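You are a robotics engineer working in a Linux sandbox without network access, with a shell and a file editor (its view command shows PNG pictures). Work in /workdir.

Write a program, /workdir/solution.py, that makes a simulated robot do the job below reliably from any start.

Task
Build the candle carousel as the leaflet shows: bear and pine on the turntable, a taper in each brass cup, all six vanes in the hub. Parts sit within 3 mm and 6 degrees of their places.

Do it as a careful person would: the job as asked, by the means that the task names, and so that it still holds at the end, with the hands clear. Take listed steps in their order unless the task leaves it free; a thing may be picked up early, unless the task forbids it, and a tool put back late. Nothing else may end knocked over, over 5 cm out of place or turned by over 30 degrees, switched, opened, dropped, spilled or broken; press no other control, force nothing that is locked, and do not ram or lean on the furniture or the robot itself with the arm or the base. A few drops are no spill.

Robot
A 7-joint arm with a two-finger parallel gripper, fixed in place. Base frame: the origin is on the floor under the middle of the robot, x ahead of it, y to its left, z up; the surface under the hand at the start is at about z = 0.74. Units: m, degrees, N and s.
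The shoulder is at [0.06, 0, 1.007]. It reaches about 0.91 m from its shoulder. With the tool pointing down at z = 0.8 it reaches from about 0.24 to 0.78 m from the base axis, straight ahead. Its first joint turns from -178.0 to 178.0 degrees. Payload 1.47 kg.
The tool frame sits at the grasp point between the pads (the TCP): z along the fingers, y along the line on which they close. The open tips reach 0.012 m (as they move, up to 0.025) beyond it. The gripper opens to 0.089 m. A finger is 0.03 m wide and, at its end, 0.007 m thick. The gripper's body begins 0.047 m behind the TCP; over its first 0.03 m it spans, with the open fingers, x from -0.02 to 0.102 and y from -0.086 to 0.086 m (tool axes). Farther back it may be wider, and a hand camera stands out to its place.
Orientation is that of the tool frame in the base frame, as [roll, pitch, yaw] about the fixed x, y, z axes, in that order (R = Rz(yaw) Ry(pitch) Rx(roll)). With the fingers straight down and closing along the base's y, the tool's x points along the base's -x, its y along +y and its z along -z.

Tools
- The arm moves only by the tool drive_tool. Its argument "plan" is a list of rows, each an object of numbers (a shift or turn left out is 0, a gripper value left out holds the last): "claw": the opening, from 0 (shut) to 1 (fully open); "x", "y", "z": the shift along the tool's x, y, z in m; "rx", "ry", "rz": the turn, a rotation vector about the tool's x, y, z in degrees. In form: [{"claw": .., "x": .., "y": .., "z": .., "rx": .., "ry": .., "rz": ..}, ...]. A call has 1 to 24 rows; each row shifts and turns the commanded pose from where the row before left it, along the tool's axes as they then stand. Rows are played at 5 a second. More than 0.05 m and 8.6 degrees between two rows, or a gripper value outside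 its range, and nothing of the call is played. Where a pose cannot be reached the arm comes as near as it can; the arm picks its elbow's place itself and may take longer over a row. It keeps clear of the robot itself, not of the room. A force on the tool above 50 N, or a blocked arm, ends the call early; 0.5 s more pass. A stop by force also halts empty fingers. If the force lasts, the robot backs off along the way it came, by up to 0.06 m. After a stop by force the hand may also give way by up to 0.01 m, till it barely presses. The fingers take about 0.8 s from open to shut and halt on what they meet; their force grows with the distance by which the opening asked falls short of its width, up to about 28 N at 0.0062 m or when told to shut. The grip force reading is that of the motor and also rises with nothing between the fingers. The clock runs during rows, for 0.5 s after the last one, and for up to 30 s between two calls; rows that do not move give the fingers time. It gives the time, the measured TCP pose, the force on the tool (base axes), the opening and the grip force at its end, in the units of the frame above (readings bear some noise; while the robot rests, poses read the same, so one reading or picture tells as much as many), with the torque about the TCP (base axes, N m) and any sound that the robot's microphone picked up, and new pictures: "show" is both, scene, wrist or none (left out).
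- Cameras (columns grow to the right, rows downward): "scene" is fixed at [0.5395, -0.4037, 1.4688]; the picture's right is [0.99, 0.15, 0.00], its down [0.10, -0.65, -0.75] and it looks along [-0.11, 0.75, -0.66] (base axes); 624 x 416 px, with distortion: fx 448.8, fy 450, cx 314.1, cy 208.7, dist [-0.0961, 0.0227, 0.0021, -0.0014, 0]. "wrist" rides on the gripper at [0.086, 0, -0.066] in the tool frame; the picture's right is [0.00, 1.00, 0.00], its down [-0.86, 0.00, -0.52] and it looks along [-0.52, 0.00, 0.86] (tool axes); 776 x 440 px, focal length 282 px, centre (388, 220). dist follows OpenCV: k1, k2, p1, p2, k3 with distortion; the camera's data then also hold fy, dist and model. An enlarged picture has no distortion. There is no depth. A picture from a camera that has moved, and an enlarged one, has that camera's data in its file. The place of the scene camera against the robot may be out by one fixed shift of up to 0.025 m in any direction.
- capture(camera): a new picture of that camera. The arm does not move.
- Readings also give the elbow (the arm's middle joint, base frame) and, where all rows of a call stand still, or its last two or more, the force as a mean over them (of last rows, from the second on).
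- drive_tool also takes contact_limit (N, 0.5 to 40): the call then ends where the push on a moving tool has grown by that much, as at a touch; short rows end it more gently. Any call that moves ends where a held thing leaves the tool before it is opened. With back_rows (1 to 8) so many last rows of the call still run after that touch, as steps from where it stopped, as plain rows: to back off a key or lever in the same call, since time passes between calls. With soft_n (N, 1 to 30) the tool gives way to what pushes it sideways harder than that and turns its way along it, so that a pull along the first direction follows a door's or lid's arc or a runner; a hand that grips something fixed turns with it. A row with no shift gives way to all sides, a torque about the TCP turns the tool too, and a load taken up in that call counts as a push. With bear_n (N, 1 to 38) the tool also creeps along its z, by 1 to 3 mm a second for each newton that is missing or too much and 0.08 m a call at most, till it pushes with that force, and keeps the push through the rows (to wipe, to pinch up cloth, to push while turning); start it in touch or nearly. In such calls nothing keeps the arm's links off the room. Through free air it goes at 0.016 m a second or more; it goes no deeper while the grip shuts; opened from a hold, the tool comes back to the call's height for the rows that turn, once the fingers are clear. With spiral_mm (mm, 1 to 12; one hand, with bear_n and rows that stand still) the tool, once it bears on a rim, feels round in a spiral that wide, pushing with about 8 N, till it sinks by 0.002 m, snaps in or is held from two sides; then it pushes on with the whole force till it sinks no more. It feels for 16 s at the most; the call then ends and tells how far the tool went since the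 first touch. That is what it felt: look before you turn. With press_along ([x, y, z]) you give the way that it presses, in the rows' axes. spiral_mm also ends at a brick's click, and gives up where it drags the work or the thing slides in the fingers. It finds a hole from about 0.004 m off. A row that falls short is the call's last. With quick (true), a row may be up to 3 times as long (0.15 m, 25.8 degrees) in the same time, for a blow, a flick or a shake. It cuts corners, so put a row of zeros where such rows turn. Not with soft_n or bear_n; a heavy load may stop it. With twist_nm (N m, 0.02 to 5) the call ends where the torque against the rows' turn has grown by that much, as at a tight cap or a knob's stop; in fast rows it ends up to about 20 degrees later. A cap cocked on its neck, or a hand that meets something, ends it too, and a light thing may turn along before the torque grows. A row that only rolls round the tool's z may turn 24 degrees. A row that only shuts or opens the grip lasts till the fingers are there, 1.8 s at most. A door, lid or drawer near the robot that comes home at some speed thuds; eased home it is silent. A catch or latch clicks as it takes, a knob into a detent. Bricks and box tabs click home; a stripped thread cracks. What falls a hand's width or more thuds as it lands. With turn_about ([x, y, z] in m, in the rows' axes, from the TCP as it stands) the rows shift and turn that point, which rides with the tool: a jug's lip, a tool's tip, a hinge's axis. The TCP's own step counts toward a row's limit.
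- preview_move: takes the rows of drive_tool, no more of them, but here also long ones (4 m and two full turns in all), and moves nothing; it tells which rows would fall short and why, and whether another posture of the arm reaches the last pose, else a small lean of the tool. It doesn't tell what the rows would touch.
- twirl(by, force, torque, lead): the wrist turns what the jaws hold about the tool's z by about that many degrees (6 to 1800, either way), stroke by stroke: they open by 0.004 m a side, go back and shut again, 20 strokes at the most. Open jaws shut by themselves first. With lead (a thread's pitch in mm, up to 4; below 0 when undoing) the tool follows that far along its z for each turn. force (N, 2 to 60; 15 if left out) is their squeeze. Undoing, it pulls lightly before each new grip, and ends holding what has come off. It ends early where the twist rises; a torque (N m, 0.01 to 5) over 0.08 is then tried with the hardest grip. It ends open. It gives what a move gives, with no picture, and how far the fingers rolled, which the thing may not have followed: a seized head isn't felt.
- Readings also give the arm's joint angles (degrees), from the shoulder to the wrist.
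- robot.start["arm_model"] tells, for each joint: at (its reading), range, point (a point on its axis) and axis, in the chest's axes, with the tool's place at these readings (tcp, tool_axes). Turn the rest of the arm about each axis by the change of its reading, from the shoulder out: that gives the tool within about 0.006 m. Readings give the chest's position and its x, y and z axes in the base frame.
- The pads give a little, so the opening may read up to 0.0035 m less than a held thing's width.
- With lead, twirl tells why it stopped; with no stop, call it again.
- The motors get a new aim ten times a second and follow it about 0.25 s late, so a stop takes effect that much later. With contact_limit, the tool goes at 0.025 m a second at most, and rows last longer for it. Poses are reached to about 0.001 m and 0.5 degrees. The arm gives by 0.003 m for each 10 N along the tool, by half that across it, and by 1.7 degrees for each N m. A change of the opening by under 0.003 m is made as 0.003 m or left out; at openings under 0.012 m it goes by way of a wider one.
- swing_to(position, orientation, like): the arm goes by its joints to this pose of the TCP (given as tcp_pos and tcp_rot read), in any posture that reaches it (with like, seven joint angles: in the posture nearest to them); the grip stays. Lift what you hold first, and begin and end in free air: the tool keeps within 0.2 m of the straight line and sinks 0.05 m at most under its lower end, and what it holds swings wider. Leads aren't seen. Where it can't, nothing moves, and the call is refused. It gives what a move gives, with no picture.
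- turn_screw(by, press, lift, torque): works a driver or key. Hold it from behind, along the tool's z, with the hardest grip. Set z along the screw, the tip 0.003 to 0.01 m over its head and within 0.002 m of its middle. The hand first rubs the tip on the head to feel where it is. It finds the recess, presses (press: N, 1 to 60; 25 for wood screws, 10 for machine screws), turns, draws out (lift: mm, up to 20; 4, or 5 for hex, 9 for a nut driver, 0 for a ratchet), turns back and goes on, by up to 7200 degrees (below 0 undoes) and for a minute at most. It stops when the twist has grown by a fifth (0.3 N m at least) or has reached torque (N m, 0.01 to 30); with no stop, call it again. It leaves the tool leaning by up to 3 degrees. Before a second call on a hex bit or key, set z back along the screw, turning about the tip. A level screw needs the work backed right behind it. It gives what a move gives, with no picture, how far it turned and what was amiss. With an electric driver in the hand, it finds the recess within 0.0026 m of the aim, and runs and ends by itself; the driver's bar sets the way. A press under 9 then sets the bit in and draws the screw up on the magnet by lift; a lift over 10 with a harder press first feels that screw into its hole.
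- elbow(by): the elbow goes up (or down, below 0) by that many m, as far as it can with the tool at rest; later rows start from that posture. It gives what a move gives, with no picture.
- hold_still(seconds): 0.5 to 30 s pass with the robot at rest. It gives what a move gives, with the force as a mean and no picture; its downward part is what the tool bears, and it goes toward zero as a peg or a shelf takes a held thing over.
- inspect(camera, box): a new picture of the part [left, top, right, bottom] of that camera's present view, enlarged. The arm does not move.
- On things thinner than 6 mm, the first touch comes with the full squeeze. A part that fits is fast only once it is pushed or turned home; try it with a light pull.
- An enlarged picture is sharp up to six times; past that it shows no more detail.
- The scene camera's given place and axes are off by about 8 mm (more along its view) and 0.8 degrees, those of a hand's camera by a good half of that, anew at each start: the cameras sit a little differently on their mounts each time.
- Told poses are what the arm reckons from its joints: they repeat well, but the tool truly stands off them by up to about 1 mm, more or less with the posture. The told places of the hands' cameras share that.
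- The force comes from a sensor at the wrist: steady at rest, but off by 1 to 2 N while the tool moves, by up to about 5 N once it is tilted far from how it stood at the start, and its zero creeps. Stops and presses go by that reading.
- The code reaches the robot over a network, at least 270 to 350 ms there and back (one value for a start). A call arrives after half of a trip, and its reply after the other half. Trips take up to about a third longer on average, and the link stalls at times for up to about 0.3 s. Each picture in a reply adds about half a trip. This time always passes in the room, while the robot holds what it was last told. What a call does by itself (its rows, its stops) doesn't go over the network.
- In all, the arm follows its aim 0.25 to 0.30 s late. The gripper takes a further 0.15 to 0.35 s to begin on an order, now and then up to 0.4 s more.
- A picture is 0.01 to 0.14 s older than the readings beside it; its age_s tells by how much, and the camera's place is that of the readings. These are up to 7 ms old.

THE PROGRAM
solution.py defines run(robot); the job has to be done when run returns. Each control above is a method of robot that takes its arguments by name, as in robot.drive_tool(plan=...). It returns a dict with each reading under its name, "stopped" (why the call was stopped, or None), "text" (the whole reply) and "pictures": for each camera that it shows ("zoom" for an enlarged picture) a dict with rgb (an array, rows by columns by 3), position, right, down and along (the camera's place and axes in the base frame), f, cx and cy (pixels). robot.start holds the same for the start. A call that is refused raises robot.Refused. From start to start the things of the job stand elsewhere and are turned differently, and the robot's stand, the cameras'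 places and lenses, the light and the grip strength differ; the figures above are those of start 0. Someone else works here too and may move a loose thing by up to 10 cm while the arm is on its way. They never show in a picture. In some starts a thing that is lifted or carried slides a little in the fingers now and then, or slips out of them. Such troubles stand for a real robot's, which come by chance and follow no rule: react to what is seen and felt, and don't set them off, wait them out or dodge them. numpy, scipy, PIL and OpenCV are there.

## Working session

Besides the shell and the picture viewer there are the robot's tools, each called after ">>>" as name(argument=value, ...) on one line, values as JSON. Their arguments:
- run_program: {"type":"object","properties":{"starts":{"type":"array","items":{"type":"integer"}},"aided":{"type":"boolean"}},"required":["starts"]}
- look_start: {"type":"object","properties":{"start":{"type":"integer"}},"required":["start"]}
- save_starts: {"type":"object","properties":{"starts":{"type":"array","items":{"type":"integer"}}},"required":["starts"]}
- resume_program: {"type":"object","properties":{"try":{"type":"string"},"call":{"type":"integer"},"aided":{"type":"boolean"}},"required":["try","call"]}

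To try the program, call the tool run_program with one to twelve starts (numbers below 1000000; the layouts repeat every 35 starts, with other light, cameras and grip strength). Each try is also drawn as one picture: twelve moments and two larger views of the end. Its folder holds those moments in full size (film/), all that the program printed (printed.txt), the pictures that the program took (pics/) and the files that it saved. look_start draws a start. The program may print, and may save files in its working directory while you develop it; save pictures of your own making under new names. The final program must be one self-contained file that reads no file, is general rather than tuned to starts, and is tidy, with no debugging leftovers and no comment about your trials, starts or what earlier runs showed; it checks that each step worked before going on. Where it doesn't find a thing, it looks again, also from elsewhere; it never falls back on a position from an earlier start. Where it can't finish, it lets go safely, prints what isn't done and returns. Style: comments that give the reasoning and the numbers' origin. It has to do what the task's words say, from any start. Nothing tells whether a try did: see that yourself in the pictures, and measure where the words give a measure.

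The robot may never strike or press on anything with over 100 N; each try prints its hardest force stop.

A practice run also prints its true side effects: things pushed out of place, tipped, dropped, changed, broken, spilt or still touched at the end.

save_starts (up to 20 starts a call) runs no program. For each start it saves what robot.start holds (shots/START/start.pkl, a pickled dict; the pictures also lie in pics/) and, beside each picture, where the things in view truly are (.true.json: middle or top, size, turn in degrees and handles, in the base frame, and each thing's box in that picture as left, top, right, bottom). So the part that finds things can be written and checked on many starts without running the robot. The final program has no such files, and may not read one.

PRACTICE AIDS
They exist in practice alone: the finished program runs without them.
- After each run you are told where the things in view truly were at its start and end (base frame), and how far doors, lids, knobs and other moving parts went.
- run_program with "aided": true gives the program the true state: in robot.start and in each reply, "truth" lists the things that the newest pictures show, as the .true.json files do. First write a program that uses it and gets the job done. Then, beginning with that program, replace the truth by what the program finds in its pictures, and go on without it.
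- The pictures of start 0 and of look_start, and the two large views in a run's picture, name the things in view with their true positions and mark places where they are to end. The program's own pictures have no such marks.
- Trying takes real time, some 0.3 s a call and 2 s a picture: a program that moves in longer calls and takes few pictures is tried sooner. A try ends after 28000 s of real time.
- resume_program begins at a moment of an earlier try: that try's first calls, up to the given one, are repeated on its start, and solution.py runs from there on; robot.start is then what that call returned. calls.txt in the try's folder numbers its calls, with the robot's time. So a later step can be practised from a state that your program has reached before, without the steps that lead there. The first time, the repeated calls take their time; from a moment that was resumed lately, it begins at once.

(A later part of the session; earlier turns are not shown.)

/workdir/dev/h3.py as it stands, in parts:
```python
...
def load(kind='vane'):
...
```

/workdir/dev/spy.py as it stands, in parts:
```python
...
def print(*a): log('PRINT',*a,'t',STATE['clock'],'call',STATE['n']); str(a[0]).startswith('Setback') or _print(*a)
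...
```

```bash
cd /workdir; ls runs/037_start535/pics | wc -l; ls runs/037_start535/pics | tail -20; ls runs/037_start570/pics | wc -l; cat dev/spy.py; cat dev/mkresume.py
```

```text
658
819_zoom.json
819_zoom.png
821_zoom.json
821_zoom.png
823_zoom.json
823_zoom.png
825_zoom.json
825_zoom.png
827_zoom.json
827_zoom.png
831_zoom.json
831_zoom.png
832_zoom.json
832_zoom.png
834_zoom.json
834_zoom.png
835_zoom.json
835_zoom.png
838_zoom.json
838_zoom.png
752


# ---- development logging ----
import pickle, traceback, time, sys
np.set_printoptions(precision=1,suppress=True,linewidth=200)
LOG=open('log.txt','w',buffering=1); STATE=dict(n=0,clock=0,truth=[],shots=[],depth=0)
def log(*a): LOG.write(' '.join(str(x) for x in a)+'\n')
def eul(T): return Rotation.from_matrix(T[:3,:3]).as_euler('xyz',degrees=True)
def ps(T): return f"{(T[:3,3]*1e3).round(1).tolist()} {eul(T).round(1).tolist()}"
TN={'vane':'carousel vane','candle block':'block','vane holder':'holder'}
def versus(kind,T):
    c=apply(T,kind.shape.centre if kind is not TAPER else (0,0,.0425)); t=[t for t in STATE['truth'] if TN.get(kind.name,kind.name) in t['name']]
    if not t: return ''
    t=min(t,key=lambda t:np.linalg.norm(c-t['centre']))
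    return f"TRUTH d{(c-t['centre'])*1e3} yaw {wrap(heading(T)-t['yaw'],kind.period or 1):.0f} tilt {lean(T):.0f}/{t['tilt']}"
class Spy:
    def __init__(s,robot): s.robot=robot; s.start=robot.start; s.Refused=robot.Refused
    def __getattr__(s,name):
        def call(**kw):
            STATE['n']+=1; n=STATE['n']
            try: r=getattr(s.robot,name)(**kw)
            except s.Refused as e:
                log(f'      #{n} {name} REFUSED {e}'); raise
            if r.get('truth'): STATE['truth']=r['truth']
            if 'tcp_pos' in r:
                STATE['clock']=r['clock']
                log(f"      #{n} {name[:5]} t{r['clock']} n{len(kw.get('plan',[]))} {r['tcp_pos']} {r['tcp_rot']} w{r['width']} F{r['wrist_force']} q{[round(x) for x in r['joint angles']]} {r['stopped'] or ''!r}"+(f" SOUND {r['text'][r['text'].find('sound'):][:80]!r}" if 'sound' in r['text'] else ''))
            else: log(f"      #{n} {name} {kw.get('box')}")
            return r
        return call
def trace(cls,name,before=None,after=None):
    f=getattr(cls,name)
    def g(self,*a,**k):
        t0=time.process_time(); x=before(self,*a,**k) if before else None
        r=f(self,*a,**k)
        if after: after(self,r,x,time.process_time()-t0,*a,**k)
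        return r
    setattr(cls,name,g)
def dump(): pickle.dump(STATE['shots'],open('shots.pkl','wb'))
def snapshot(self,v,x,dt,*a,**k):
    L=self.arm.load
    STATE['shots'].append(dict(n=STATE['n'],tool=v.tool,opening=self.arm.opening,lens=self.lens.correction,hue=self.lens.table_hue,told=v.told,f=v.f,centre=v.centre,outline=self.scene.outline,strangers=self.scene.strangers,
        things=[(t.kind.name,t.pose,t.parent is not None) for t in self.scene.things],load=L and (L.kind.name,L.local,self.expected_hold),truth=STATE['truth'],joints=self.arm.joints))
trace(Lookout,'picture',after=snapshot)
def refitted(self,F,T0,dt,thing,views):
    log(f"    refit {thing.kind.name} s{F.support:.2f} seen{F.seen:.1f}/{len(views)} moved {(F.pose-T0)[:3,3]*1e3} {gap(F.pose,T0)[1]:.1f}deg",
        f"misfit {thing.misfit(thing.parent.pose@thing.seat)[0]*1e3:.1f}mm {thing.misfit(thing.parent.pose@thing.seat)[1]:.1f}deg" if thing.parent else '',versus(thing.kind,F.pose),f'{dt:.1f}s')
trace(Scene,'refit',lambda s,t,v:t.pose,refitted)
trace(Scene,'reconsider',after=lambda s,F,x,dt,t,f,top:log(f"  reconsider {t.kind.name} {f.support:.2f}->{F.support:.2f} {versus(t.kind,F.pose)} {dt:.0f}s"))
trace(Scene,'search',lambda s,*a:len(s.things),lambda s,r,n,dt,kind,top,e:log(f"    search {kind.name} effort{e} +{len(s.things)-n} {dt:.0f}s",[ps(t.pose) for t in s.things[n:]]))
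def held(self,r,x,dt,view):
    L=self.arm.load; F=fit(L.kind.shape,L.pose,[type('V',(View,),{'__init__':lambda s:s.__dict__.update(view.__dict__,own=view.own[:1])})()],reaches=(),others=self.scene.bodies())
    D=L.local@inv(x); log(f"    hold {L.kind.name} s{F.support:.2f} seen{F.seen:.2f} vs expected {ps(D)} {'SLID' if x is not self.expected_hold else ''} {versus(L.kind,L.pose)}")
trace(Lookout,'check_hold',lambda s,v:s.expected_hold,held)
def planned(self,P,x,dt,part,*a,**k):
    log(f"    plan {part.kind.name} cost {P.cost:.1f} {dt:.1f}s",*(() if P.grasp is None else (f"grasp {ps(P.grasp.tool)} w{P.grasp.width*1e3:.1f}",'seat' if P.goal.home else 'TABLE',ps(P.goal.pose))))
trace(Planner,'plan',after=planned)
trace(Lookout,'calibrate',after=lambda s,r,x,dt,v:log('  calibrated',ps(s.lens.correction),s.scene.one(BASE) and versus(BASE,s.scene.one(BASE).pose)))
trace(Lookout,'calibrate_near',after=lambda s,r,x,dt:log('  calibrated near',ps(s.lens.correction)))
trace(Lookout,'survey',lambda s:log('SURVEY t',STATE['clock']),lambda s,r,x,dt:(dump(),log(f'  surveyed {dt:.0f}s missing',[k.name for k in s.scene.missing()],'strangers',len(s.scene.strangers)//10)))
trace(Lookout,'audit',lambda s:log('  AUDIT'))
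trace(Lookout,'find_carousel',lambda s,c:log('  find_carousel'))
trace(Lookout,'study',lambda s,t:log('  study',t.kind.name,ps(t.pose)))
trace(Builder,'advance',lambda s,k:log('STEP',k.name,'t',STATE['clock'],'call',STATE['n']),lambda s,r,x,dt,k:(dump(),log('  built' if r else '  NOT built',f'{dt:.0f}s cpu')))
for _n in ('take','approach','insert','put_down'): trace(Builder,_n,lambda s,*a,_n=_n:log('  '+_n))
def went(self,r,x,dt,goal,step=0,**k):
    if step==1.5*MM: log(f"  lowered: touched {r} short {(self.pose-goal)[:3,3]*1e3}")
trace(Arm,'move',after=went)
trace(Arm,'settle',after=lambda s,r,x,dt,g:log(f"    settled {(s.pose-g)[:3,3]*1e3} {gap(s.pose,g)[1]:.1f}deg"))
_print=print
def print(*a): log('PRINT',*a,'t',STATE['clock'],'call',STATE['n']); str(a[0]).startswith('Setback') or _print(*a)
_run=run
def run(robot):
    try: _run(Spy(robot))
    except Exception: log(traceback.format_exc()); _print('CRASH',traceback.format_exc()[-300:])
    dump()
# mkresume.py run call : writes dev/resume3.py, a wrapper that starts from that run's model of the scene
from ov import *
run,n=sys.argv[1],int(sys.argv[2]); A=shots(run); s=A[max(k for k in A if k<=n)]
st=pickle.load(open(f"/workdir/shots/{int(run.split('start')[1])%35}/start.pkl",'rb'))
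D=dict(arm_model=st['arm_model'],things=[(a,T.tolist()) for a,T,_ in s['things']],outline=s['outline'].tolist(),lens=s['lens'].tolist(),hue=np.asarray(s['hue']).tolist())
open('resume3.py','w').write(f'''

# ---- development only ----
class Done(BaseException): pass
D={D!r}
def run(robot):
    class R:
        Refused=robot.Refused
        start={{'arm_model':D['arm_model'],**robot.hold_still(seconds=0.5),'pictures':robot.capture(camera='wrist')['pictures']}}
        def __getattr__(s,n): return getattr(robot,n)
    B=Builder(Spy(R())); K={{k.name:k for k in KINDS}}; S=B.scene
    S.things=[Thing(K[a],np.array(T)) for a,T in D['things']]; S.outline=np.array(D['outline']); S.adopt()
    B.lookout.lens.correction=np.array(D['lens']); B.lookout.lens.table_hue=np.array(D['hue']); B.lookout.gauge_views=[1]
    try:
'''+open(sys.argv[3]).read()+'''
    except Exception: log(traceback.format_exc())
    dump()
''')
```

View /workdir/runs/037_start535/film.png

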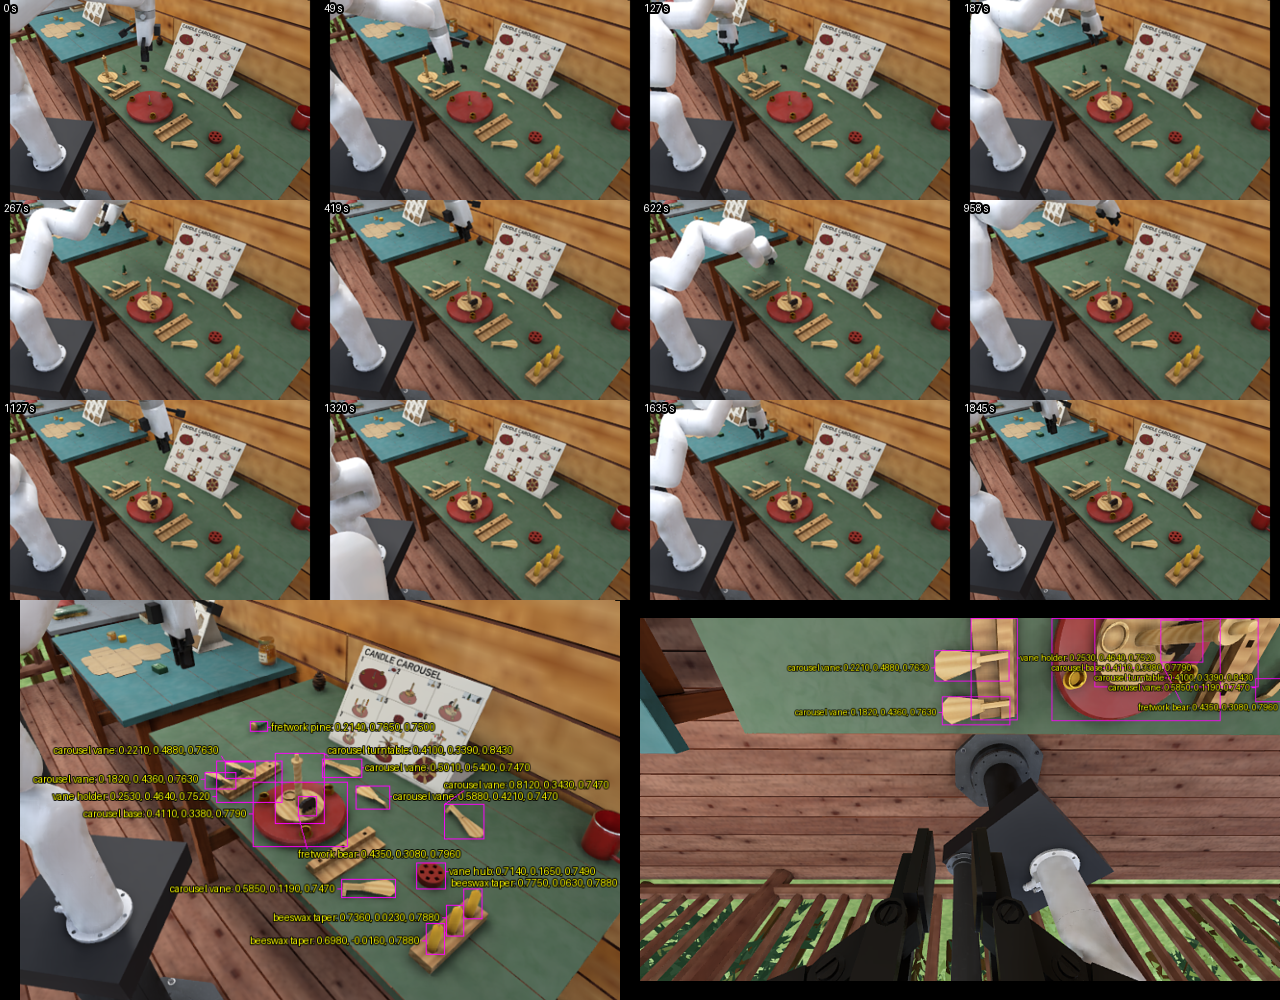

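View /workdir/runs/037_start570/film.png

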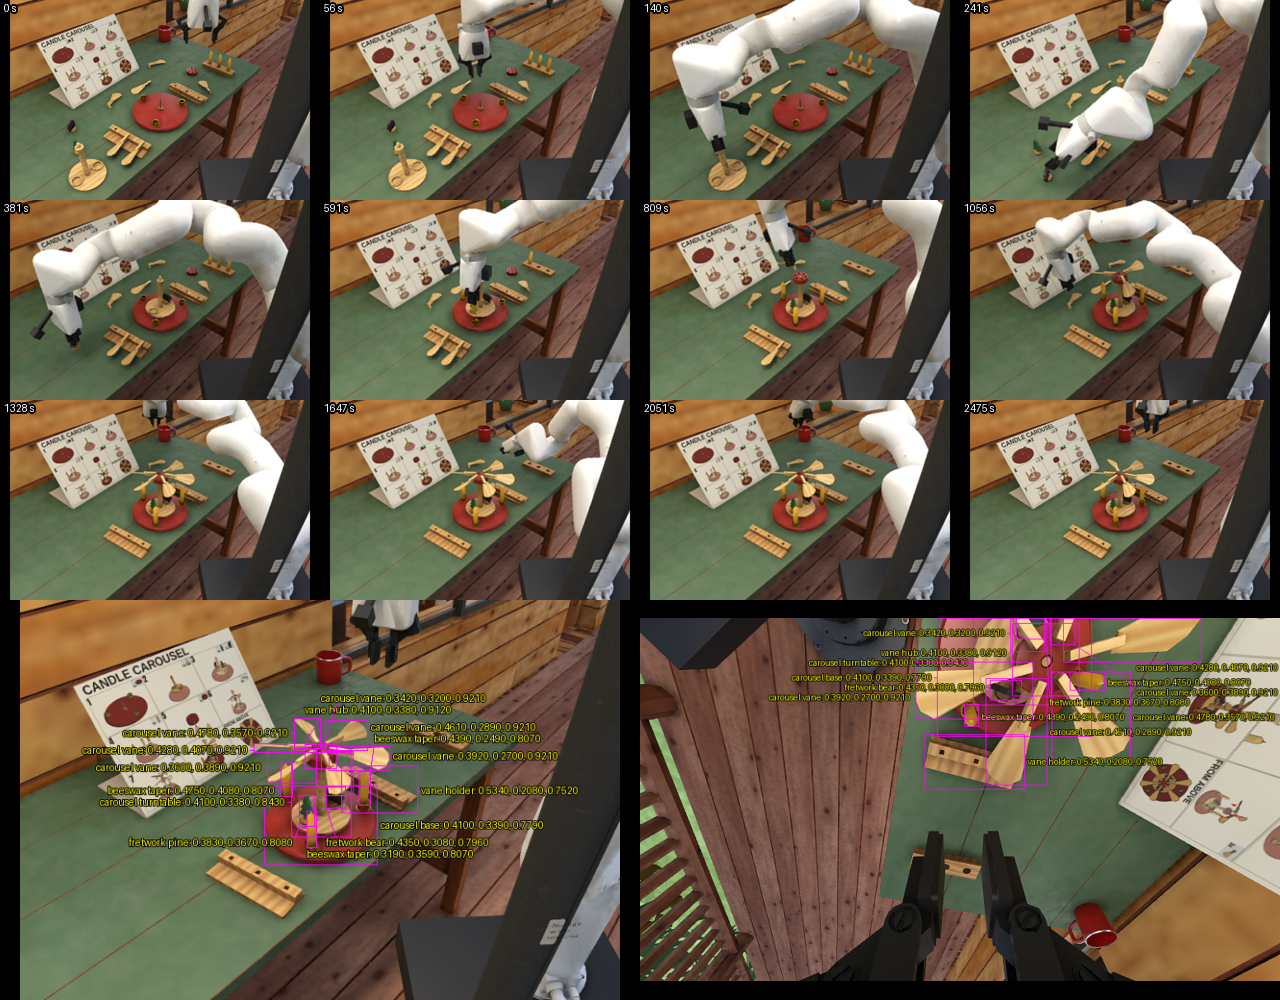

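```bash
cd /workdir; cat src/80_lookout.py
```

```text
# ---------------------------------------------------------------------------
# Looking about with the hand camera
# ---------------------------------------------------------------------------

# The survey goes out and back, high enough to pass over the leaflet. For each sweep: the
# camera's distance from the shoulder, the tilt of the fingers, and the azimuths.
SURVEY_HEIGHT = 1.19
SWEEPS = ((0.57, 15, (100, 60, 25, -10, -50)), (0.72, 35, (-35, 0, 30, 60, 95)))
# Spreads of a held part's pose about the fingertips: level, across the pads and down. The pads centre
# it, its weight may draw it down or turn it a little, and only a knock shifts it far.
IN_HAND, KNOCKED = (1, 0.3, 2, 3, 4, 1), (6, 1, 6, 5, 15, 5)


class Lookout:
    def __init__(self, robot, planner):
        self.robot, self.planner, self.arm, self.scene = robot, planner, planner.arm, planner.scene
        self.lens, self.surveys, self.gauge_views = Lens(), 0, []
        self.first = View(robot.start["pictures"]["wrist"], self.arm.opening, self.lens)
        self.expected_hold = None
        self.flat_base = None  # the base's pose when the camera was measured against it

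    def picture(self, points=None):
        """A picture of the whole view, or enlarged about the points (sharp up to six times)."""
        size = self.first.size
        low, high = 0 * size, size
        if points is not None:
            pixels = self.first.project(apply(self.first.tool @ inv(self.arm.pose), points))[0]
            low, high = np.clip([pixels.min(0), pixels.max(0)], 0, size)
        half = size / 2 * np.clip(1.2 * ((high - low) / size).max(), 1 / 6, 1)
        middle = np.clip((low + high) / 2, half, size - half)
        box = np.r_[middle - half, middle + half].round().astype(int).tolist()
        reply = self.robot.inspect(camera="wrist", box=box)
        view = View(reply["pictures"]["zoom"], self.arm.opening, self.lens)
        self.arm.correct(view.tool)
        if self.arm.load:
            view.own.append(self.arm.load.body)
        return view

    def close_ups(self, things, count, distance, earlier=(), watch=False, turned=False):
        """Add pictures of the things from new sides; with watch, a whole view goes with each."""
        views, points = list(earlier), np.vstack([thing.cloud for thing in things])
        for _ in range(count):
            self.planner.travel(self.planner.view_point(points, things, distance, views, turned))
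            if watch:
                views.append(self.picture())
                self.watch(views[-1])
            views.append(self.picture(points))
        return views

    def watch(self, view):
        """Make sure that nothing in a whole view has been moved. An alarm that a survey has since
        shown to be false is not raised again."""
        for thing in self.scene.things:
            if (thing.parent is None and not self.scene.in_doubt(thing.kind, thing.pose)
                    and self.scene.left_its_place(thing, view)
                    and (thing.kind is LEAFLET or self.scene.refit(thing, [view]).support < FOUND)):
                self.scene.doubted.append((thing.kind, thing.pose))
                raise Setback(f"a {thing.kind.name} is no longer where it was")

    def overview(self):
        """Pictures of the whole table, each time from other places, and the carousel in them."""
        views, space = [], Space(self.scene).swept
        for reach, tilt, azimuths in SWEEPS:
            for azimuth in np.add(azimuths, (0, -12, 8)[self.surveys % 3]):
                tool = pointing_down(0, tilt)
                tool = (shift(*self.planner.chain.shoulder[:2], SURVEY_HEIGHT) @ rot("z", azimuth)
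                        @ shift(*((reach, 0, 0) - (tool @ MOUNT)[:3, 3])) @ tool)
                joints, room = self.planner.chain.inverse(tool)
                if room[0] > 1 and self.planner.room_at(space, joints)[0] > 0.035:
                    self.planner.travel(tool)
                    views.append(self.picture())
        self.surveys += 1
        if not views:
            raise OutOfSight("there is no place to look from")
        if not self.gauge_views:
            self.lens.learn_hue(views)
            self.scene.outline = whole_table(views).table_outline()
            # Till the camera has been measured against it, what was taken for the base is in doubt.
            self.scene.things = [thing for thing in self.scene.things if thing.kind is not BASE]
        if not self.scene.find_base(views):
            raise Setback("the base is not to be seen")
        if self.gauge_views:
            self.audit()
        else:
            self.calibrate(views)
        return views

    def calibrate(self, distant):
        """Find the camera's true seat from the base, which is large and of known size."""
        base = self.scene.one(BASE)
        if not self.scene.all(LEAFLET):
            self.scene.search(LEAFLET, whole_table(distant), USUAL)
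        # What else stands on the table is not known yet, so the hand keeps above the turntable's top.
        self.scene.strangers = sheet(base.centre, 0.3, TABLE + 0.13)
        near = self.close_ups([base], 4, 0.28, turned=True)
        for _ in range(2):
            base.put(calibrate(self.lens, BASE.shape, base.pose, near + distant))
            found = self.scene.best_fit(BASE, base.pose, near, [])
            base.put(found.pose)
        if found.support < 0.5:
            self.lens.correction = np.eye(4)
            raise Setback("the pictures of the base do not agree")
        self.gauge_views, self.flat_base = near, base.pose

    def calibrate_near(self):
        """From afar, a shift of the camera looks like a turn; close looks tell them apart."""
        base, rough = self.scene.one(BASE), self.lens.correction
        # The fingertips keep above the pin's top, wherever the base may be pushed meanwhile.
        self.scene.strangers = np.r_[self.scene.strangers, sheet(base.centre, 0.11, TABLE + 0.045)]
        near, others = self.close_ups([base], 3, 0.13, turned=True), self.scene.bodies(base)
        T = fit(BASE.shape, base.pose, near, others=others).pose
        # The earlier pictures only count if the base has not been moved since.
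        views = near + self.gauge_views * bool(gap(base.pose, T)[0] < 1.5 * MM)
        T = calibrate(self.lens, BASE.shape, T, views, others, NEARBY)
        if min(fit(BASE.shape, T, [view], reaches=(), others=others).support for view in near) < FOUND - 0.1:
            self.lens.correction, self.gauge_views = rough, []
            raise Setback("the base did not stand still while the camera was measured against it")
        base.put(T)

    def survey(self):
        """Find everything anew; what does not show from above is searched for from close by."""
        scene, first, top = self.scene, not self.gauge_views, whole_table(self.overview())
        scene.take_stock(top)
        scene.find_strangers(top)
        if first:
            self.calibrate_near()
            scene.find_strangers(top)
        efforts = (USUAL, ON_WOOD, FALLEN) + (() if first else (ASKEW,))
        for points, things in scene.hiding_places(self.arm.slips):
            if not scene.missing():
                break
            views, around = [], np.vstack([points + step for step in level(circle(0.05, 4), 0)])
            with contextlib.suppress(OutOfSight):
                for _ in range(3):
                    self.planner.travel(self.planner.view_point(points, things, 0.28, views))
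                    views.append(self.picture(around))
                scene.search_all(TopView(views, points.mean(0), 0.2), efforts)
                scene.find_strangers(top)

    def study(self, thing):
        """Measure a thing and its neighbours from close by; gives the pictures."""
        scene, views = self.scene, self.close_ups([thing], 2, 0.19, watch=not thing.parent)
        if thing.parent:
            scene.refit(thing.parent, views)
        found = scene.refit(thing, views)
        if found.support < SURE:
            views = self.close_ups([thing], 1, 0.19, views)
            found = scene.refit(thing, views)
        if thing.parent:
            if scene.in_its_seat(thing, found, views, 0.45):
                return views
            scene.loosen(thing)
        if found.support < SURE:
            found = scene.reconsider(thing, found, TopView(views, thing.centre, 0.13))
        if thing not in scene.things:
            scene.doubted.append((thing.kind, thing.pose))
            raise Setback(f"the {thing.kind.name} is not where it was")
        thing.turn_least(scene.right_way_round(thing.kind, found, views, scene.bodies(thing)).pose)
        for other in scene.things:
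            if (other is not thing and not other.parent and other.kind is not LEAFLET
                    and np.linalg.norm(other.centre - thing.centre) < other.kind.shape.radius + 0.08):
                scene.refit(other, views)
        scene.adopt()
        return views

    def confirm(self, thing, views):
        """Refit the thing. The newest picture must bear it out; earlier ones only add depth."""
        self.scene.refit(thing, views)
        newest = fit(thing.kind.shape, thing.pose, views[-1:], UNMOVED, NEARBY[2:], self.scene.bodies(thing))
        if thing.kind in PLAY and thing.parent and newest.seen < GLIMPSE:
            # The hand hides it; it stands as it did if the base and all that rides on it do.
            riders = self.scene.children(thing)
            return (self.confirm(self.scene.one(BASE), views)
                    and all(self.scene.looks_right(rider, views) > 0.4 for rider in riders))
        if newest.support < FOUND and len(views) > 1:
            del views[:-1]
            newest = self.scene.refit(thing, views)
        return newest.support > FOUND

    def check_hold(self, view):
        """Measure how the part sits in the fingers."""
        part, tool, others = self.arm.load, self.arm.pose, self.scene.bodies()
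        shape, expected = part.kind.shape, tool @ self.expected_hold
        tips = tool @ shift(z=fingertip(self.arm.opening) - 5 * MM)
        plumb = tips @ rot("y", np.degrees(np.arctan2(-tool[2, 0], -tool[2, 2])))
        del view.own[1:]
        # A vane's shank may have stayed on its corners, or have come flat since.
        fits = [fit(shape, expected @ rolled(roll), [view], IN_HAND, FROM_AFAR[1:], others, plumb)
                for roll in (fan(0, 8) if part.kind is VANE else [0])]
        found = max(fits, key=lambda other: merit(other) + 0.04 * (other is fits[0]))
        if found.seen < 0.08:
            found = Fit(expected, 1.0, 0.0)  # too little shows to know better
        # A slide down is mostly along the line of sight, where a fit needs a start near the truth.
        # It has to fit clearly better, and not by hiding edges behind the fingers.
        slid = fit(shape, shift(z=-4 * MM) @ expected, [view], IN_HAND, FROM_AFAR[1:], others, plumb)
        if slid.support * min(slid.seen, found.seen) > (max(found.support, FOUND) + 0.1) * found.seen:
            found, self.expected_hold = slid, inv(tool) @ slid.pose
        if found.support < FOUND:
            # It may have pivoted between the pads; 2 degrees move the turntable's disc by 5 mm.
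            pivoted = (tips @ rot("y", angle) @ inv(tips) @ expected for angle in fan(0, 4, 8, 12, 18, 24))
            knocked = max((fit(shape, T, [view], KNOCKED, FROM_AFAR, others, plumb) for T in pivoted),
                          key=merit)
            # With more freedom a fit always gains a little, so it has to gain clearly.
            if knocked.support > found.support + 0.2:
                found, self.expected_hold = knocked, inv(tool) @ knocked.pose
        if found.support < FOUND / 2:
            self.arm.wait()
            raise Setback(f"the {part.kind.name} does not sit in the fingers as it should")
        part.put(found.pose)
        view.own.append(part.body)

    def came_along(self, thing, view, motion):
        """Whether the picture shows the thing moved by the hand's motion rather than left behind."""
        left, moved = (merit(fit(thing.kind.shape, T, [view], IN_SEAT, FROM_AFAR[1:]))
                       for T in (thing.pose, motion @ thing.pose))
        return moved > max(left + 0.15, FOUND)

    def find_carousel(self, carrier):
        """Find the carousel again from above it, with a part in the hand. If the hand hides the carrier
        of that part's seat, it is measured from the side."""
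        base, view = self.scene.one(BASE), self.picture()
        self.check_hold(view)
        if self.scene.refit(base, [view]).support < 0.5:
            self.scene.find_base([view])
            if self.scene.refit(base, [view]).support < 0.5:
                self.overview()
                return
        seen = {thing: self.scene.refit(thing, [view]).seen
                for thing in self.scene.family(base) if thing.kind in PLAY}
        if seen.get(carrier, 1) < GLIMPSE:
            views = self.close_ups([carrier], 2, 0.2)
            for thing in (base, *seen):
                self.scene.refit(thing, views)

    def audit(self):
        """Look at the carousel from three sides; a part that is not in its seat is loose again."""
        base, *parts = self.scene.family(self.scene.one(BASE))
        views = self.close_ups([base, *parts], 3, 0.33)
        if self.scene.refit(base, views).support < FOUND:
            raise Setback("the base is not where it was")
        for part in parts:
            if part.parent and not self.scene.in_its_seat(part, self.scene.refit(part, views), views, 0.7):
                self.study(part)


def sheet(centre, half, height):
    """Points all over a level square, for the hand to keep above."""
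    return level(centre[:2] + np.mgrid[-half:half:0.02, -half:half:0.02].reshape(2, -1).T, height)
```

```bash
cd /workdir; cat dev/ov.py; cat dev/show.py; cat runs/037_start535/pics/819_zoom.json; awk '{printf "%s:%s:%s ", $1,int($2),substr($4,1,2)}' runs/037_start535/calls.txt | cut -c1500-5200
```

```text
# ov.py run cols n1 n2 ... -> v.jpg overlay of the program's model on its pictures
from lib import *
K={k.name:k for k in KINDS}
def shots(run):
    A=pickle.load(open(f'/workdir/runs/{run}/shots.pkl','rb')); files=sorted(glob.glob(f'/workdir/runs/{run}/pics/*_zoom.png'),key=lambda f:int(os.path.basename(f).split('_')[0]))
    for s,f in zip(A[::-1],files[::-1]): s['file']=f
    return {s['n']:s for s in A}
def view_of(run,s):
    lens=Lens(); lens.correction=s['lens']; lens.table_hue=s['hue']; T=s['told']
    rgb=cv2.imread(s['file'])[:,:,::-1].copy()
    return View(dict(rgb=rgb,f=s['f'],cx=s['centre'][0]+.5,cy=s['centre'][1]+.5,right=T[:3,0],down=T[:3,1],along=T[:3,2],position=T[:3,3]),s['opening'],lens)
def scene_of(s):
    S=Scene(); S.things=[Thing(K[n],T) for n,T,_ in s['things']]; S.outline=s['outline']; S.strangers=s['strangers']; return S
if __name__=='__main__':
    run=sys.argv[1]; A=shots(run); ims=[]; cols=int(sys.argv[2])
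    for n in sys.argv[3:]:
        raw=n.endswith('r'); s=A[int(n.strip('r'))]; v=view_of(run,s); B=scene_of(s).bodies()
        if s['load']: B.append((K[s['load'][0]].shape,v.tool@s['load'][2]))
        im=v.rgb[:,:,::-1].copy()
        if not raw:
            for b in B: overlay(v,[b],im,[x for x in B if x is not b])
        ims.append(im if cols<=2 else cv2.resize(im,None,fx=2/cols,fy=2/cols,interpolation=cv2.INTER_AREA))
    mont(ims,cols,'v.jpg')
import sys,pickle,cv2,numpy as np
def load(p):
    if p.endswith('.pkl'): return pickle.load(open(p,'rb'))['pic']['rgb'][:,:,::-1]
    return cv2.imread(p)
def mont(ims,cols=2,out='/workdir/dev/v.jpg',sc=1.0):
    H=max(i.shape[0] for i in ims);W=max(i.shape[1] for i in ims)
    ims=[cv2.copyMakeBorder(np.ascontiguousarray(i),0,H-i.shape[0],0,W-i.shape[1],cv2.BORDER_CONSTANT) for i in ims]
    while len(ims)%cols: ims.append(np.zeros_like(ims[0]))
    m=np.vstack([np.hstack(ims[k:k+cols]) for k in range(0,len(ims),cols)])
    if sc!=1: m=cv2.resize(m,None,fx=sc,fy=sc,interpolation=cv2.INTER_AREA)
    cv2.imwrite(out,m,[cv2.IMWRITE_JPEG_QUALITY,92])
if __name__=='__main__':
    mont([load(p) for p in sys.argv[3:]],int(sys.argv[2]),sys.argv[1])
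{"position": [0.4212, 0.6215, 1.1903], "right": [0.8665, -0.4992, -0.0033], "down": [-0.4981, -0.8641, -0.0721], "along": [0.0331, 0.064, -0.9974], "f": 281.8, "cx": 388.0, "cy": 220.0, "age_s": 0.029}w 151:320:in 152:328:sw 153:331:sw 154:333:sw 155:333:in 156:334:in 157:336:sw 158:337:in 159:337:in 160:350:dr 161:352:sw 162:353:in 163:354:dr 164:357:dr 165:359:dr 166:362:dr 167:362:in 168:367:sw 169:369:sw 170:371:sw 171:376:dr 172:378:dr 173:380:dr 174:384:sw 175:385:in 176:385:in 177:388:sw 178:388:in 179:388:in 180:392:dr 181:395:sw 182:396:sw 183:396:in 184:398:dr 185:401:dr 186:402:dr 187:405:dr 188:406:in 189:408:sw 190:409:sw 191:412:sw 192:413:dr 193:415:sw 194:416:in 195:419:sw 196:419:in 197:421:sw 198:421:in 199:424:sw 200:425:in 201:427:sw 202:428:in 203:431:sw 204:431:in 205:434:sw 206:434:in 207:436:sw 208:436:in 209:439:sw 210:439:in 211:442:sw 212:442:in 213:455:sw 214:456:in 215:458:sw 216:458:in 217:460:sw 218:461:in 219:490:sw 220:491:sw 221:492:in 222:492:in 223:496:sw 224:496:in 225:497:in 226:507:dr 227:510:sw 228:511:sw 229:511:in 230:514:dr 231:517:dr 232:518:sw 233:520:sw 234:522:dr 235:526:sw 236:526:in 237:528:sw 238:528:in 239:530:sw 240:530:in 241:533:sw 242:533:in 243:535:sw 244:535:in 245:538:sw 246:539:in 247:540:sw 248:541:in 249:543:sw 250:543:in 251:545:sw 252:545:in 253:558:sw 254:561:sw 255:561:in 256:564:sw 257:564:in 258:568:sw 259:568:in 260:589:sw 261:592:sw 262:592:in 263:593:in 264:596:sw 265:596:in 266:596:in 267:607:dr 268:610:sw 269:613:sw 270:613:in 271:616:dr 272:622:dr 273:624:dr 274:639:sw 275:640:in 276:642:sw 277:644:sw 278:647:dr 279:649:sw 280:649:in 281:652:sw 282:652:in 283:655:sw 284:655:in 285:657:sw 286:658:in 287:661:sw 288:661:in 289:663:sw 290:663:in 291:665:sw 292:665:in 293:668:sw 294:669:in 295:671:sw 296:672:in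 297:674:sw 298:675:in 299:690:sw 300:690:in 301:692:sw 302:692:in 303:696:sw 304:696:in 305:725:sw 306:727:sw 307:727:in 308:728:in 309:730:sw 310:731:in 311:731:in 312:740:dr 313:742:sw 314:742:in 315:745:sw 316:747:sw 317:750:dr 318:752:sw 319:752:in 320:755:sw 321:755:in 322:757:sw 323:758:in 324:760:sw 325:760:in 326:763:sw 327:763:in 328:765:sw 329:766:in 330:769:sw 331:769:in 332:772:sw 333:772:in 334:774:sw 335:774:in 336:776:sw 337:777:in 338:792:sw 339:792:in 340:794:sw 341:794:in 342:797:sw 343:797:in 344:816:sw 345:818:sw 346:819:in 347:819:in 348:823:sw 349:823:in 350:823:in 351:832:dr 352:836:sw 353:836:in 354:839:sw 355:842:sw 356:843:dr 357:845:sw 358:846:in 359:848:sw 360:848:in 361:850:sw 362:851:in 363:853:sw 364:853:in 365:855:sw 366:856:in 367:858:sw 368:858:in 369:860:sw 370:860:in 371:862:sw 372:863:in 373:865:sw 374:865:in 375:880:sw 376:881:sw 377:882:in 378:885:sw 379:885:in 380:887:sw 381:888:in 382:909:sw 383:911:sw 384:911:in 385:911:in 386:914:sw 387:914:in 388:915:in 389:924:dr 390:926:sw 391:926:in 392:929:sw 393:932:sw 394:934:dr 395:936:sw 396:936:in 397:939:sw 398:939:in 399:941:sw 400:942:in 401:945:sw 402:945:in 403:947:sw 404:947:in 405:949:sw 406:950:in 407:952:sw 408:952:in 409:954:sw 410:954:in 411:957:sw 412:957:in 413:959:sw 414:960:in 415:975:sw 416:975:in 417:977:sw 418:977:in 419:981:sw 420:981:in 421:1001:sw 422:1004:sw 423:1004:in 424:1005:in 425:1007:sw 426:1007:in 427:1008:in 428:1016:dr 429:1020:sw 430:1020:in 431:1022:sw 432:1025:sw 433:1027:dr 434:1029:sw 435:1029:in 436:1032:sw 437:1032:in 438:1034:sw 439:1035:in 440:1038:sw 441:1038:in 442:1040:sw 443:1040:in 444:1043:sw 445:1043:in 446:1045:sw 447:1046:in 448:1048:sw 449:1048:in 450:1051:sw 451:1051:in 452:1054:sw 453:1054:in 454:1070:sw 455:1070:in 456:1073:sw 457:1073:in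 458:1075:sw 459:1076:in 460:1094:sw 461:1097:sw 462:1097:in 463:1098:in 464:1101:sw 465:1101:in 466:1102:in 467:1110:dr 468:1114:sw 469:1114:in 470:1117:sw 471:1120:sw 472:1122:dr 473:1123:sw 474:1124:in 475:1126:sw 476:1126:in 477:1128:sw 478:1128:in 479:1131:sw 480:1131:in 481:1133:
```

```bash
cd /workdir; cat > dev/near.py <<'EOF'
# near.py run x y z maxdist : list zoom pics whose centre ray passes near the point
from lib import *
import json
run=sys.argv[1]; P=np.array(list(map(float,sys.argv[2:5]))); D=float(sys.argv[5])
for f in sorted(glob.glob(f'/workdir/runs/{run}/pics/*_zoom.json'),key=lambda f:int(os.path.basename(f).split('_')[0])):
    j=json.load(open(f)); c=np.array(j['position']); d=P-c; z=d@j['along']
    u,v=j['f']*(d@j['right'])/z+j['cx'],j['f']*(d@j['down'])/z+j['cy']
    if z>0 and 0<u<776 and 0<v<440 and np.linalg.norm(d)<D and j['f']>400: print(os.path.basename(f)[:-10],f"d{np.linalg.norm(d):.2f} f{j['f']:.0f}",end=' | ')
EOF
dev/py near.py 037_start535 .214 .765 .75 .3; echo; echo; dev/py near.py 037_start570 .80 .36 .755 .17; echo; echo; dev/py near.py 037_start605 .80 .36 .755 .17
```

```text
258 d0.21 f918 | 302 d0.20 f915 | 309 d0.18 f984 | 351 d0.19 f892 | 354 d0.19 f1508 | 357 d0.19 f800 | 392 d0.20 f911 | 395 d0.20 f1676 | 398 d0.19 f804 | 432 d0.19 f886 | 435 d0.19 f1529 | 438 d0.19 f804 | 472 d0.19 f889 | 475 d0.19 f1508 | 479 d0.19 f798 | 513 d0.20 f905 | 516 d0.20 f1695 | 519 d0.19 f807 | 553 d0.20 f885 | 556 d0.19 f1518 | 559 d0.19 f795 | 593 d0.19 f886 | 596 d0.19 f1494 | 599 d0.19 f804 | 633 d0.19 f904 | 636 d0.20 f1653 | 639 d0.19 f801 | 672 d0.20 f892 | 675 d0.19 f1512 | 679 d0.19 f804 | 713 d0.20 f892 | 716 d0.19 f1508 | 719 d0.19 f804 | 753 d0.20 f915 | 756 d0.20 f1682 | 759 d0.19 f804 | 792 d0.20 f892 | 795 d0.19 f1512 | 798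 d0.19 f805 | 832 d0.19 f886 | 835 d0.19 f1508 | 838 d0.19 f800 | 

683 d0.17 f517 | 775 d0.17 f517 | 865 d0.16 f514 | 957 d0.16 f517 | 1047 d0.16 f508 | 

630 d0.17 f504 | 
```

```bash
cd /workdir; P=runs/037_start535/pics; dev/py show.py /workdir/dev/v.jpg 2 $(for n in 258 309 351 354 357 832; do echo /workdir/$P/${n}_zoom.png; done); dev/py near.py 037_start570 .80 .36 .755 .195; echo; dev/py near.py 037_start605 .80 .36 .755 .195
```

```text
631 d0.19 f807 | 638 d0.18 f725 | 677 d0.19 f1139 | 683 d0.17 f517 | 721 d0.19 f1145 | 728 d0.18 f724 | 768 d0.19 f1138 | 775 d0.17 f517 | 814 d0.19 f1138 | 821 d0.18 f726 | 859 d0.19 f1145 | 865 d0.16 f514 | 905 d0.19 f1145 | 912 d0.18 f724 | 951 d0.19 f1138 | 957 d0.16 f517 | 994 d0.19 f1139 | 1002 d0.18 f721 | 1041 d0.19 f1138 | 1047 d0.16 f508 | 1086 d0.19 f1145 | 1093 d0.18 f689 | 1098 d0.17 f527 | 
577 d0.19 f1116 | 585 d0.18 f715 | 624 d0.19 f1138 | 630 d0.17 f504 | 668 d0.19 f1116 | 676 d0.18 f713 | 
```

View /workdir/dev/v.jpg

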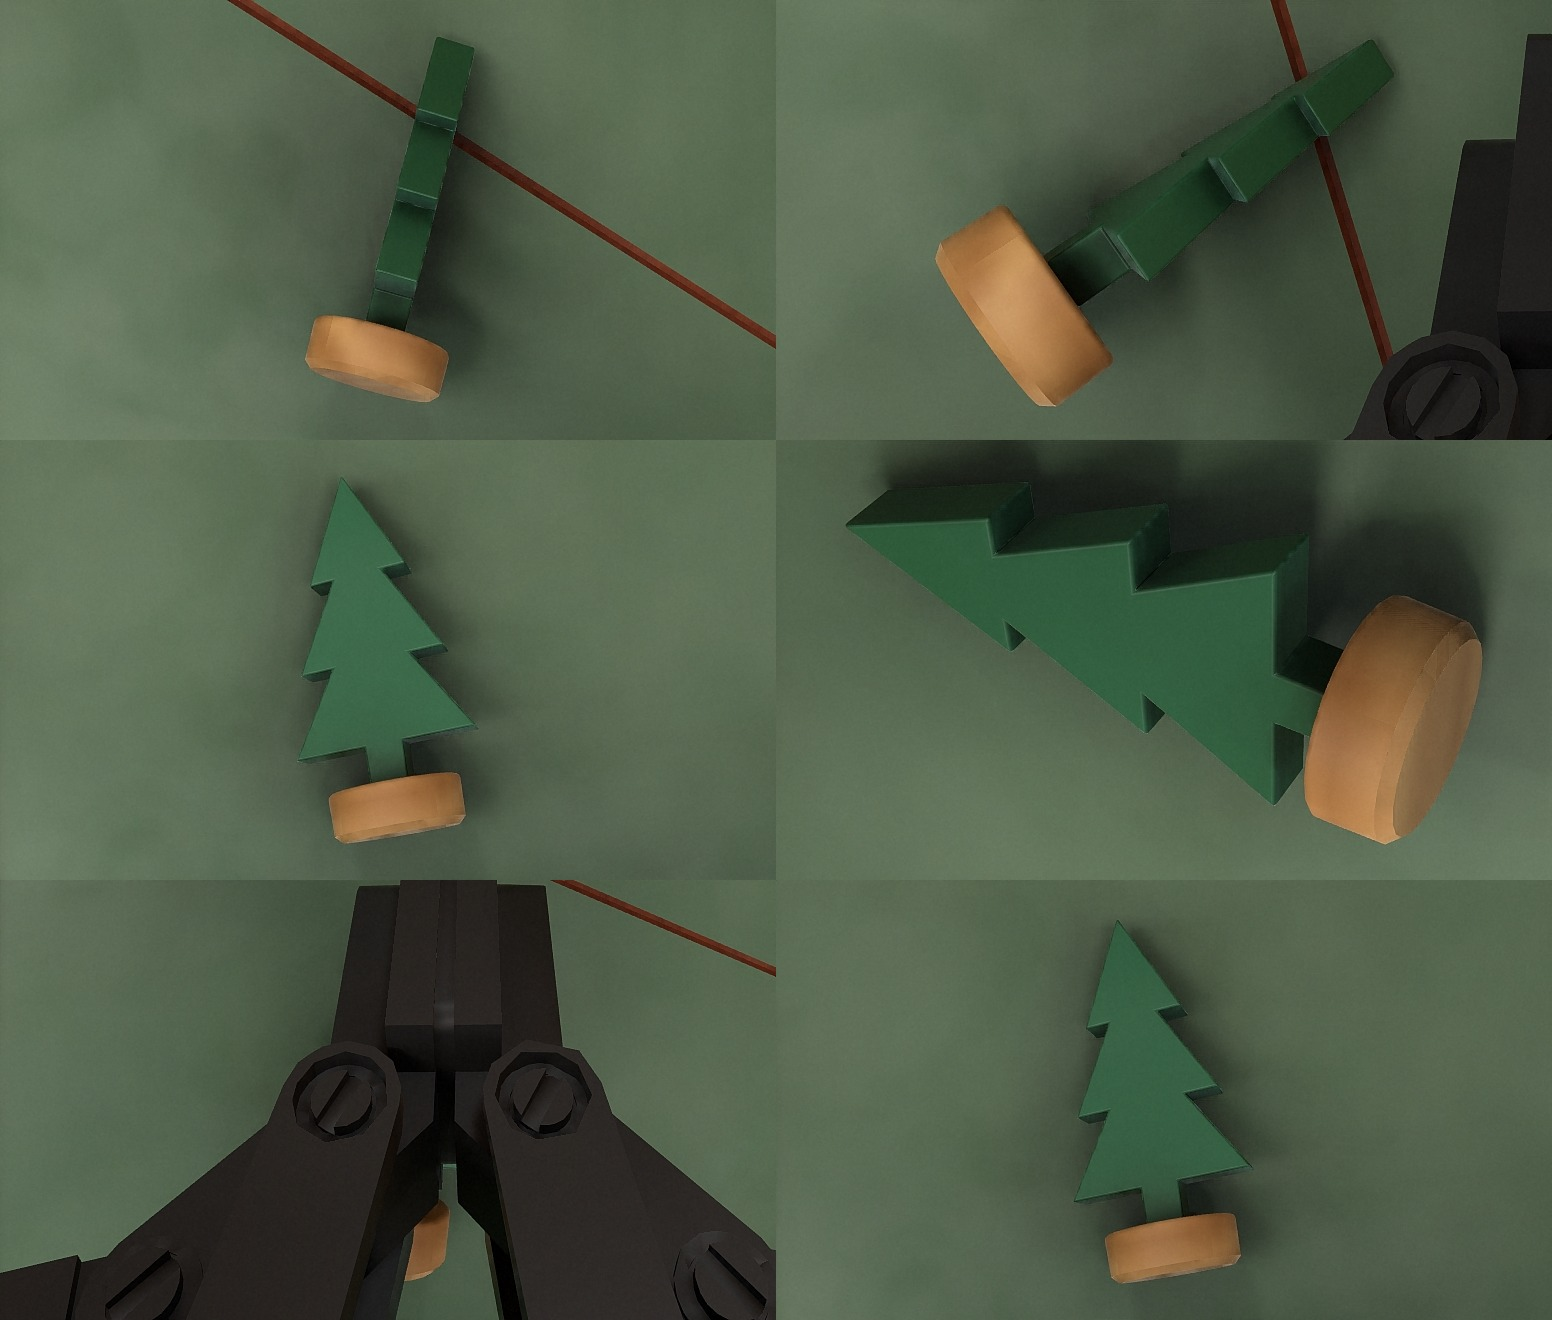

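```bash
cd /workdir; P=runs/037_start570/pics; dev/py show.py /workdir/dev/v.jpg 2 $(for n in 638 683 1093 1098; do echo /workdir/$P/${n}_zoom.png; done); cat dev/t9.py; grep -n "GLIMPSE\|^FOUND\|SURE *=" src/*.py | head; grep -n "class Kind" -A75 src/30_kit.py | head -130
```

```text
# planner on fallen parts: t9.py layout kind rest trials
from t6 import *
K={k.name:k for k in KINDS}
def setup(s,kind):
    st=pickle.load(open(f'/workdir/shots/{s}/start.pkl','rb')); st.setdefault('stopped',None)
    arm=Arm(FakeRobot(st)); S=from_truth(s); P=Planner(arm,S)
    for k in STEPS:
        if k is kind: break
        for part in S.loose(k):
            g=min(P.seat_goals(k),key=lambda g:g.cost); part.put(g.pose); part.attach(*g.home)
    return S,P
rng=np.random.default_rng(1)
for a in sys.argv[2:]:
  name,rest=a.split(':'); kind=K[name]; out=[]
  for s in map(int,sys.argv[1].split(',')):
    S,P=setup(s,kind); part=S.loose(kind)[0]; t0=time.time()
    while True:
        az,r=rng.uniform(-10,95),rng.uniform(.35,.75); p=apply(rot('z',az),(r,0,0))[:2]+(.06,0)
        T=shift(*p,TABLE)@rot('z',rng.uniform(0,360))@kind.rests[int(rest)]
        if beyond(S.outline,p)<-0.03 and Space(S,part).tree.query(apply(T,kind.shape.cloud))[0].min()>0.015: break
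    part.put(T); way=[]
    for i in range(5):
        pl=P.plan(part)
        if pl.grasp is None: way.append('NONE'); break
        way.append(f"{pl.cost:.0f}({180-lean(part.pose@pl.grasp.tool):.0f}>{180-lean(pl.goal.pose@pl.grasp.tool):.0f})")
        if pl.goal.home: break
        part.put(pl.goal.pose); j=max(range(len(kind.rests)),key=lambda j:kind.rests[j][2,:3]@part.pose[2,:3]); rs=kind.rests[j]; way[-1]+=f'R{j}'
        rs=rot("z", heading(part.pose @ inv(rs))) @ rs
        part.put(shift(*(part.centre - apply(rs, part.kind.shape.centre))[:2], TABLE) @ rs)
    out.append(f'r{r:.2f} '+' '.join(way)+f' [{time.time()-t0:.0f}s]')
  print(a,' ; '.join(out),flush=True)
src/60_scene.py:9:FOUND, SURE = 0.4, 0.65
src/60_scene.py:11:GLIMPSE = 0.35
src/60_scene.py:283:        if kind in PLAY and thing.parent and found.seen < GLIMPSE:
src/80_lookout.py:172:        if thing.kind in PLAY and thing.parent and newest.seen < GLIMPSE:
src/80_lookout.py:232:        if seen.get(carrier, 1) < GLIMPSE:
114:class Kind:
115-    """A sort of thing.
116-
117-    period: the turn about z after which it looks the same (0 if it is round).
118-    doubts: moves that change its looks so little that a fit has to try each of them.
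119-    downs:  the sides that it may rest on, the usual one first; None is standing upright.
120-            flips counts the quarter turns from each of them to the usual one.
121-    slack:  how far it may lean when it is let go, and still fall onto that side.
122-    entry:  how far (mm) it sinks from first touching its seat to sitting in it.
123-    nose:   the point (mm) that meets the seat first.
124-    """
125-
126-    def __init__(self, name, count, shape, period, doubts=(np.eye(4),), downs=(None,), slack=0,
127-                 entry=0, nose=(0, 0, 0)):
128-        self.name, self.count, self.shape = name, count, shape
129-        self.period, self.doubts, self.slack = period, doubts, slack
130-        self.rests = [np.eye(4) if down is None else shape.resting(down) for down in downs]
131-        self.flips = [round(lean(rest @ inv(self.rests[0])) / 90) for rest in self.rests]
132-        self.entry, self.nose = entry * MM, np.array(nose) * MM
133-        # Propped on something it may lean any way. These are close enough together for a fit.
134-        askew = [rot("y", angle) @ spin for angle in range(25, 180, 26) for spin in spins(45, period or 1)]
135-        self.attitudes = self.rests + [shift(z=-apply(T, shape.corners)[:, 2].min()) @ T for T in askew]
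136-
137-
138-def rolled(angle):
139-    """A vane's turn about the middle line of its shank."""
140-    return shift(z=6 * MM) @ rot("x", angle) @ shift(z=-6 * MM)
141-
142-
143-# A vane may lie propped on something, rolled and pitched about the middle of its blade.
144-PROPPED = [shift(0.07, 0, 0.006) @ rot("y", pitch) @ rot("x", roll) @ shift(-0.07, 0, -0.006)
145-           for pitch in (0, 14, -14, -28) for roll in (0, 25, -25)]
146-# The taper's point, and the turn about the middle of its straight part that swaps its ends.
147-POINT = Shape("amber").lathe([(4, 79), (3, 83)]).done(1.5)
148-END_FOR_END = shift(z=78 * MM) @ rot("x", 180)
149-BASE = Kind("base", 1, base_shape(), 120, spins(15, 120))
150-TURNTABLE = Kind("turntable", 1, turntable_shape(), 180, spins(15, 180), [None, (1, 0, 0.3)], 36, 51)
151-# A fallen figure mostly lies flat, but it is thick enough to stay on any edge of its outline.
152-BEAR = Kind("bear", 1, bear_shape(), 360, spins(180, 360),
153-            [None, (0, 1, 0), (0, -1, 0), (-1, 0, 0), (0.9, 0, -0.5), (-0.9, 0, -0.5), (0.9, 0, 0.5),
154-             (0, 0, 1)], 18, 5.7)
155-PINE = Kind("pine", 1, pine_shape(), 180, downs=[None, (0, 1, 0), (1, 0, 0.3), (1, 0, -0.3)],
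156-            slack=18, entry=5.7)
157-TAPER = Kind("taper", 3, taper_shape(), 0, downs=[None, (1, 0, 0)], entry=15)
158-HUB = Kind("hub", 1, hub_shape(), 60, spins(15, 60), [None, (1, 0, 0), (0, 0, 1)], 9, 16)
159-VANE = Kind("vane", 6, vane_shape(), 360, PROPPED, [(0, 0, -1), (0, 1, 0), (0, -0.5, 0.87)], 27, 13,
160-            nose=(0, 0, -13))
161-BLOCK = Kind("candle block", 1, block_shape(), 180)
162-HOLDER = Kind("vane holder", 2, holder_shape(), 360,
163-              [spin @ shift(y=y * MM) for spin in spins(180, 360) for y in (0, -14, 14)])
164-LEAFLET = Kind("leaflet", 1, leaflet_shape(), 360)
165-# In the order of the search: what is easy to tell comes first, and then explains the rest.
166-KINDS = (BASE, LEAFLET, TURNTABLE, HUB, TAPER, HOLDER, BLOCK, BEAR, PINE, VANE)
167-# The steps of the leaflet: each kind of part, what it goes onto, and the seats there.
168-STEPS = {TURNTABLE: (BASE, [WASHER]), BEAR: (TURNTABLE, RINGS), PINE: (TURNTABLE, RINGS),
169-         TAPER: (BASE, CUPS), HUB: (TURNTABLE, [COLLAR]), VANE: (HUB, SOCKETS)}
170-# All that tells the heading of the two large round things.
171-MARKS = {BASE: with_cups(Shape("amber")), TURNTABLE: with_rings(Shape("wood"))}
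172-# Where the kit keeps some of its parts.
173-STORES = {VANE: (HOLDER, SLOTS), TAPER: (BLOCK, BORES)}
```

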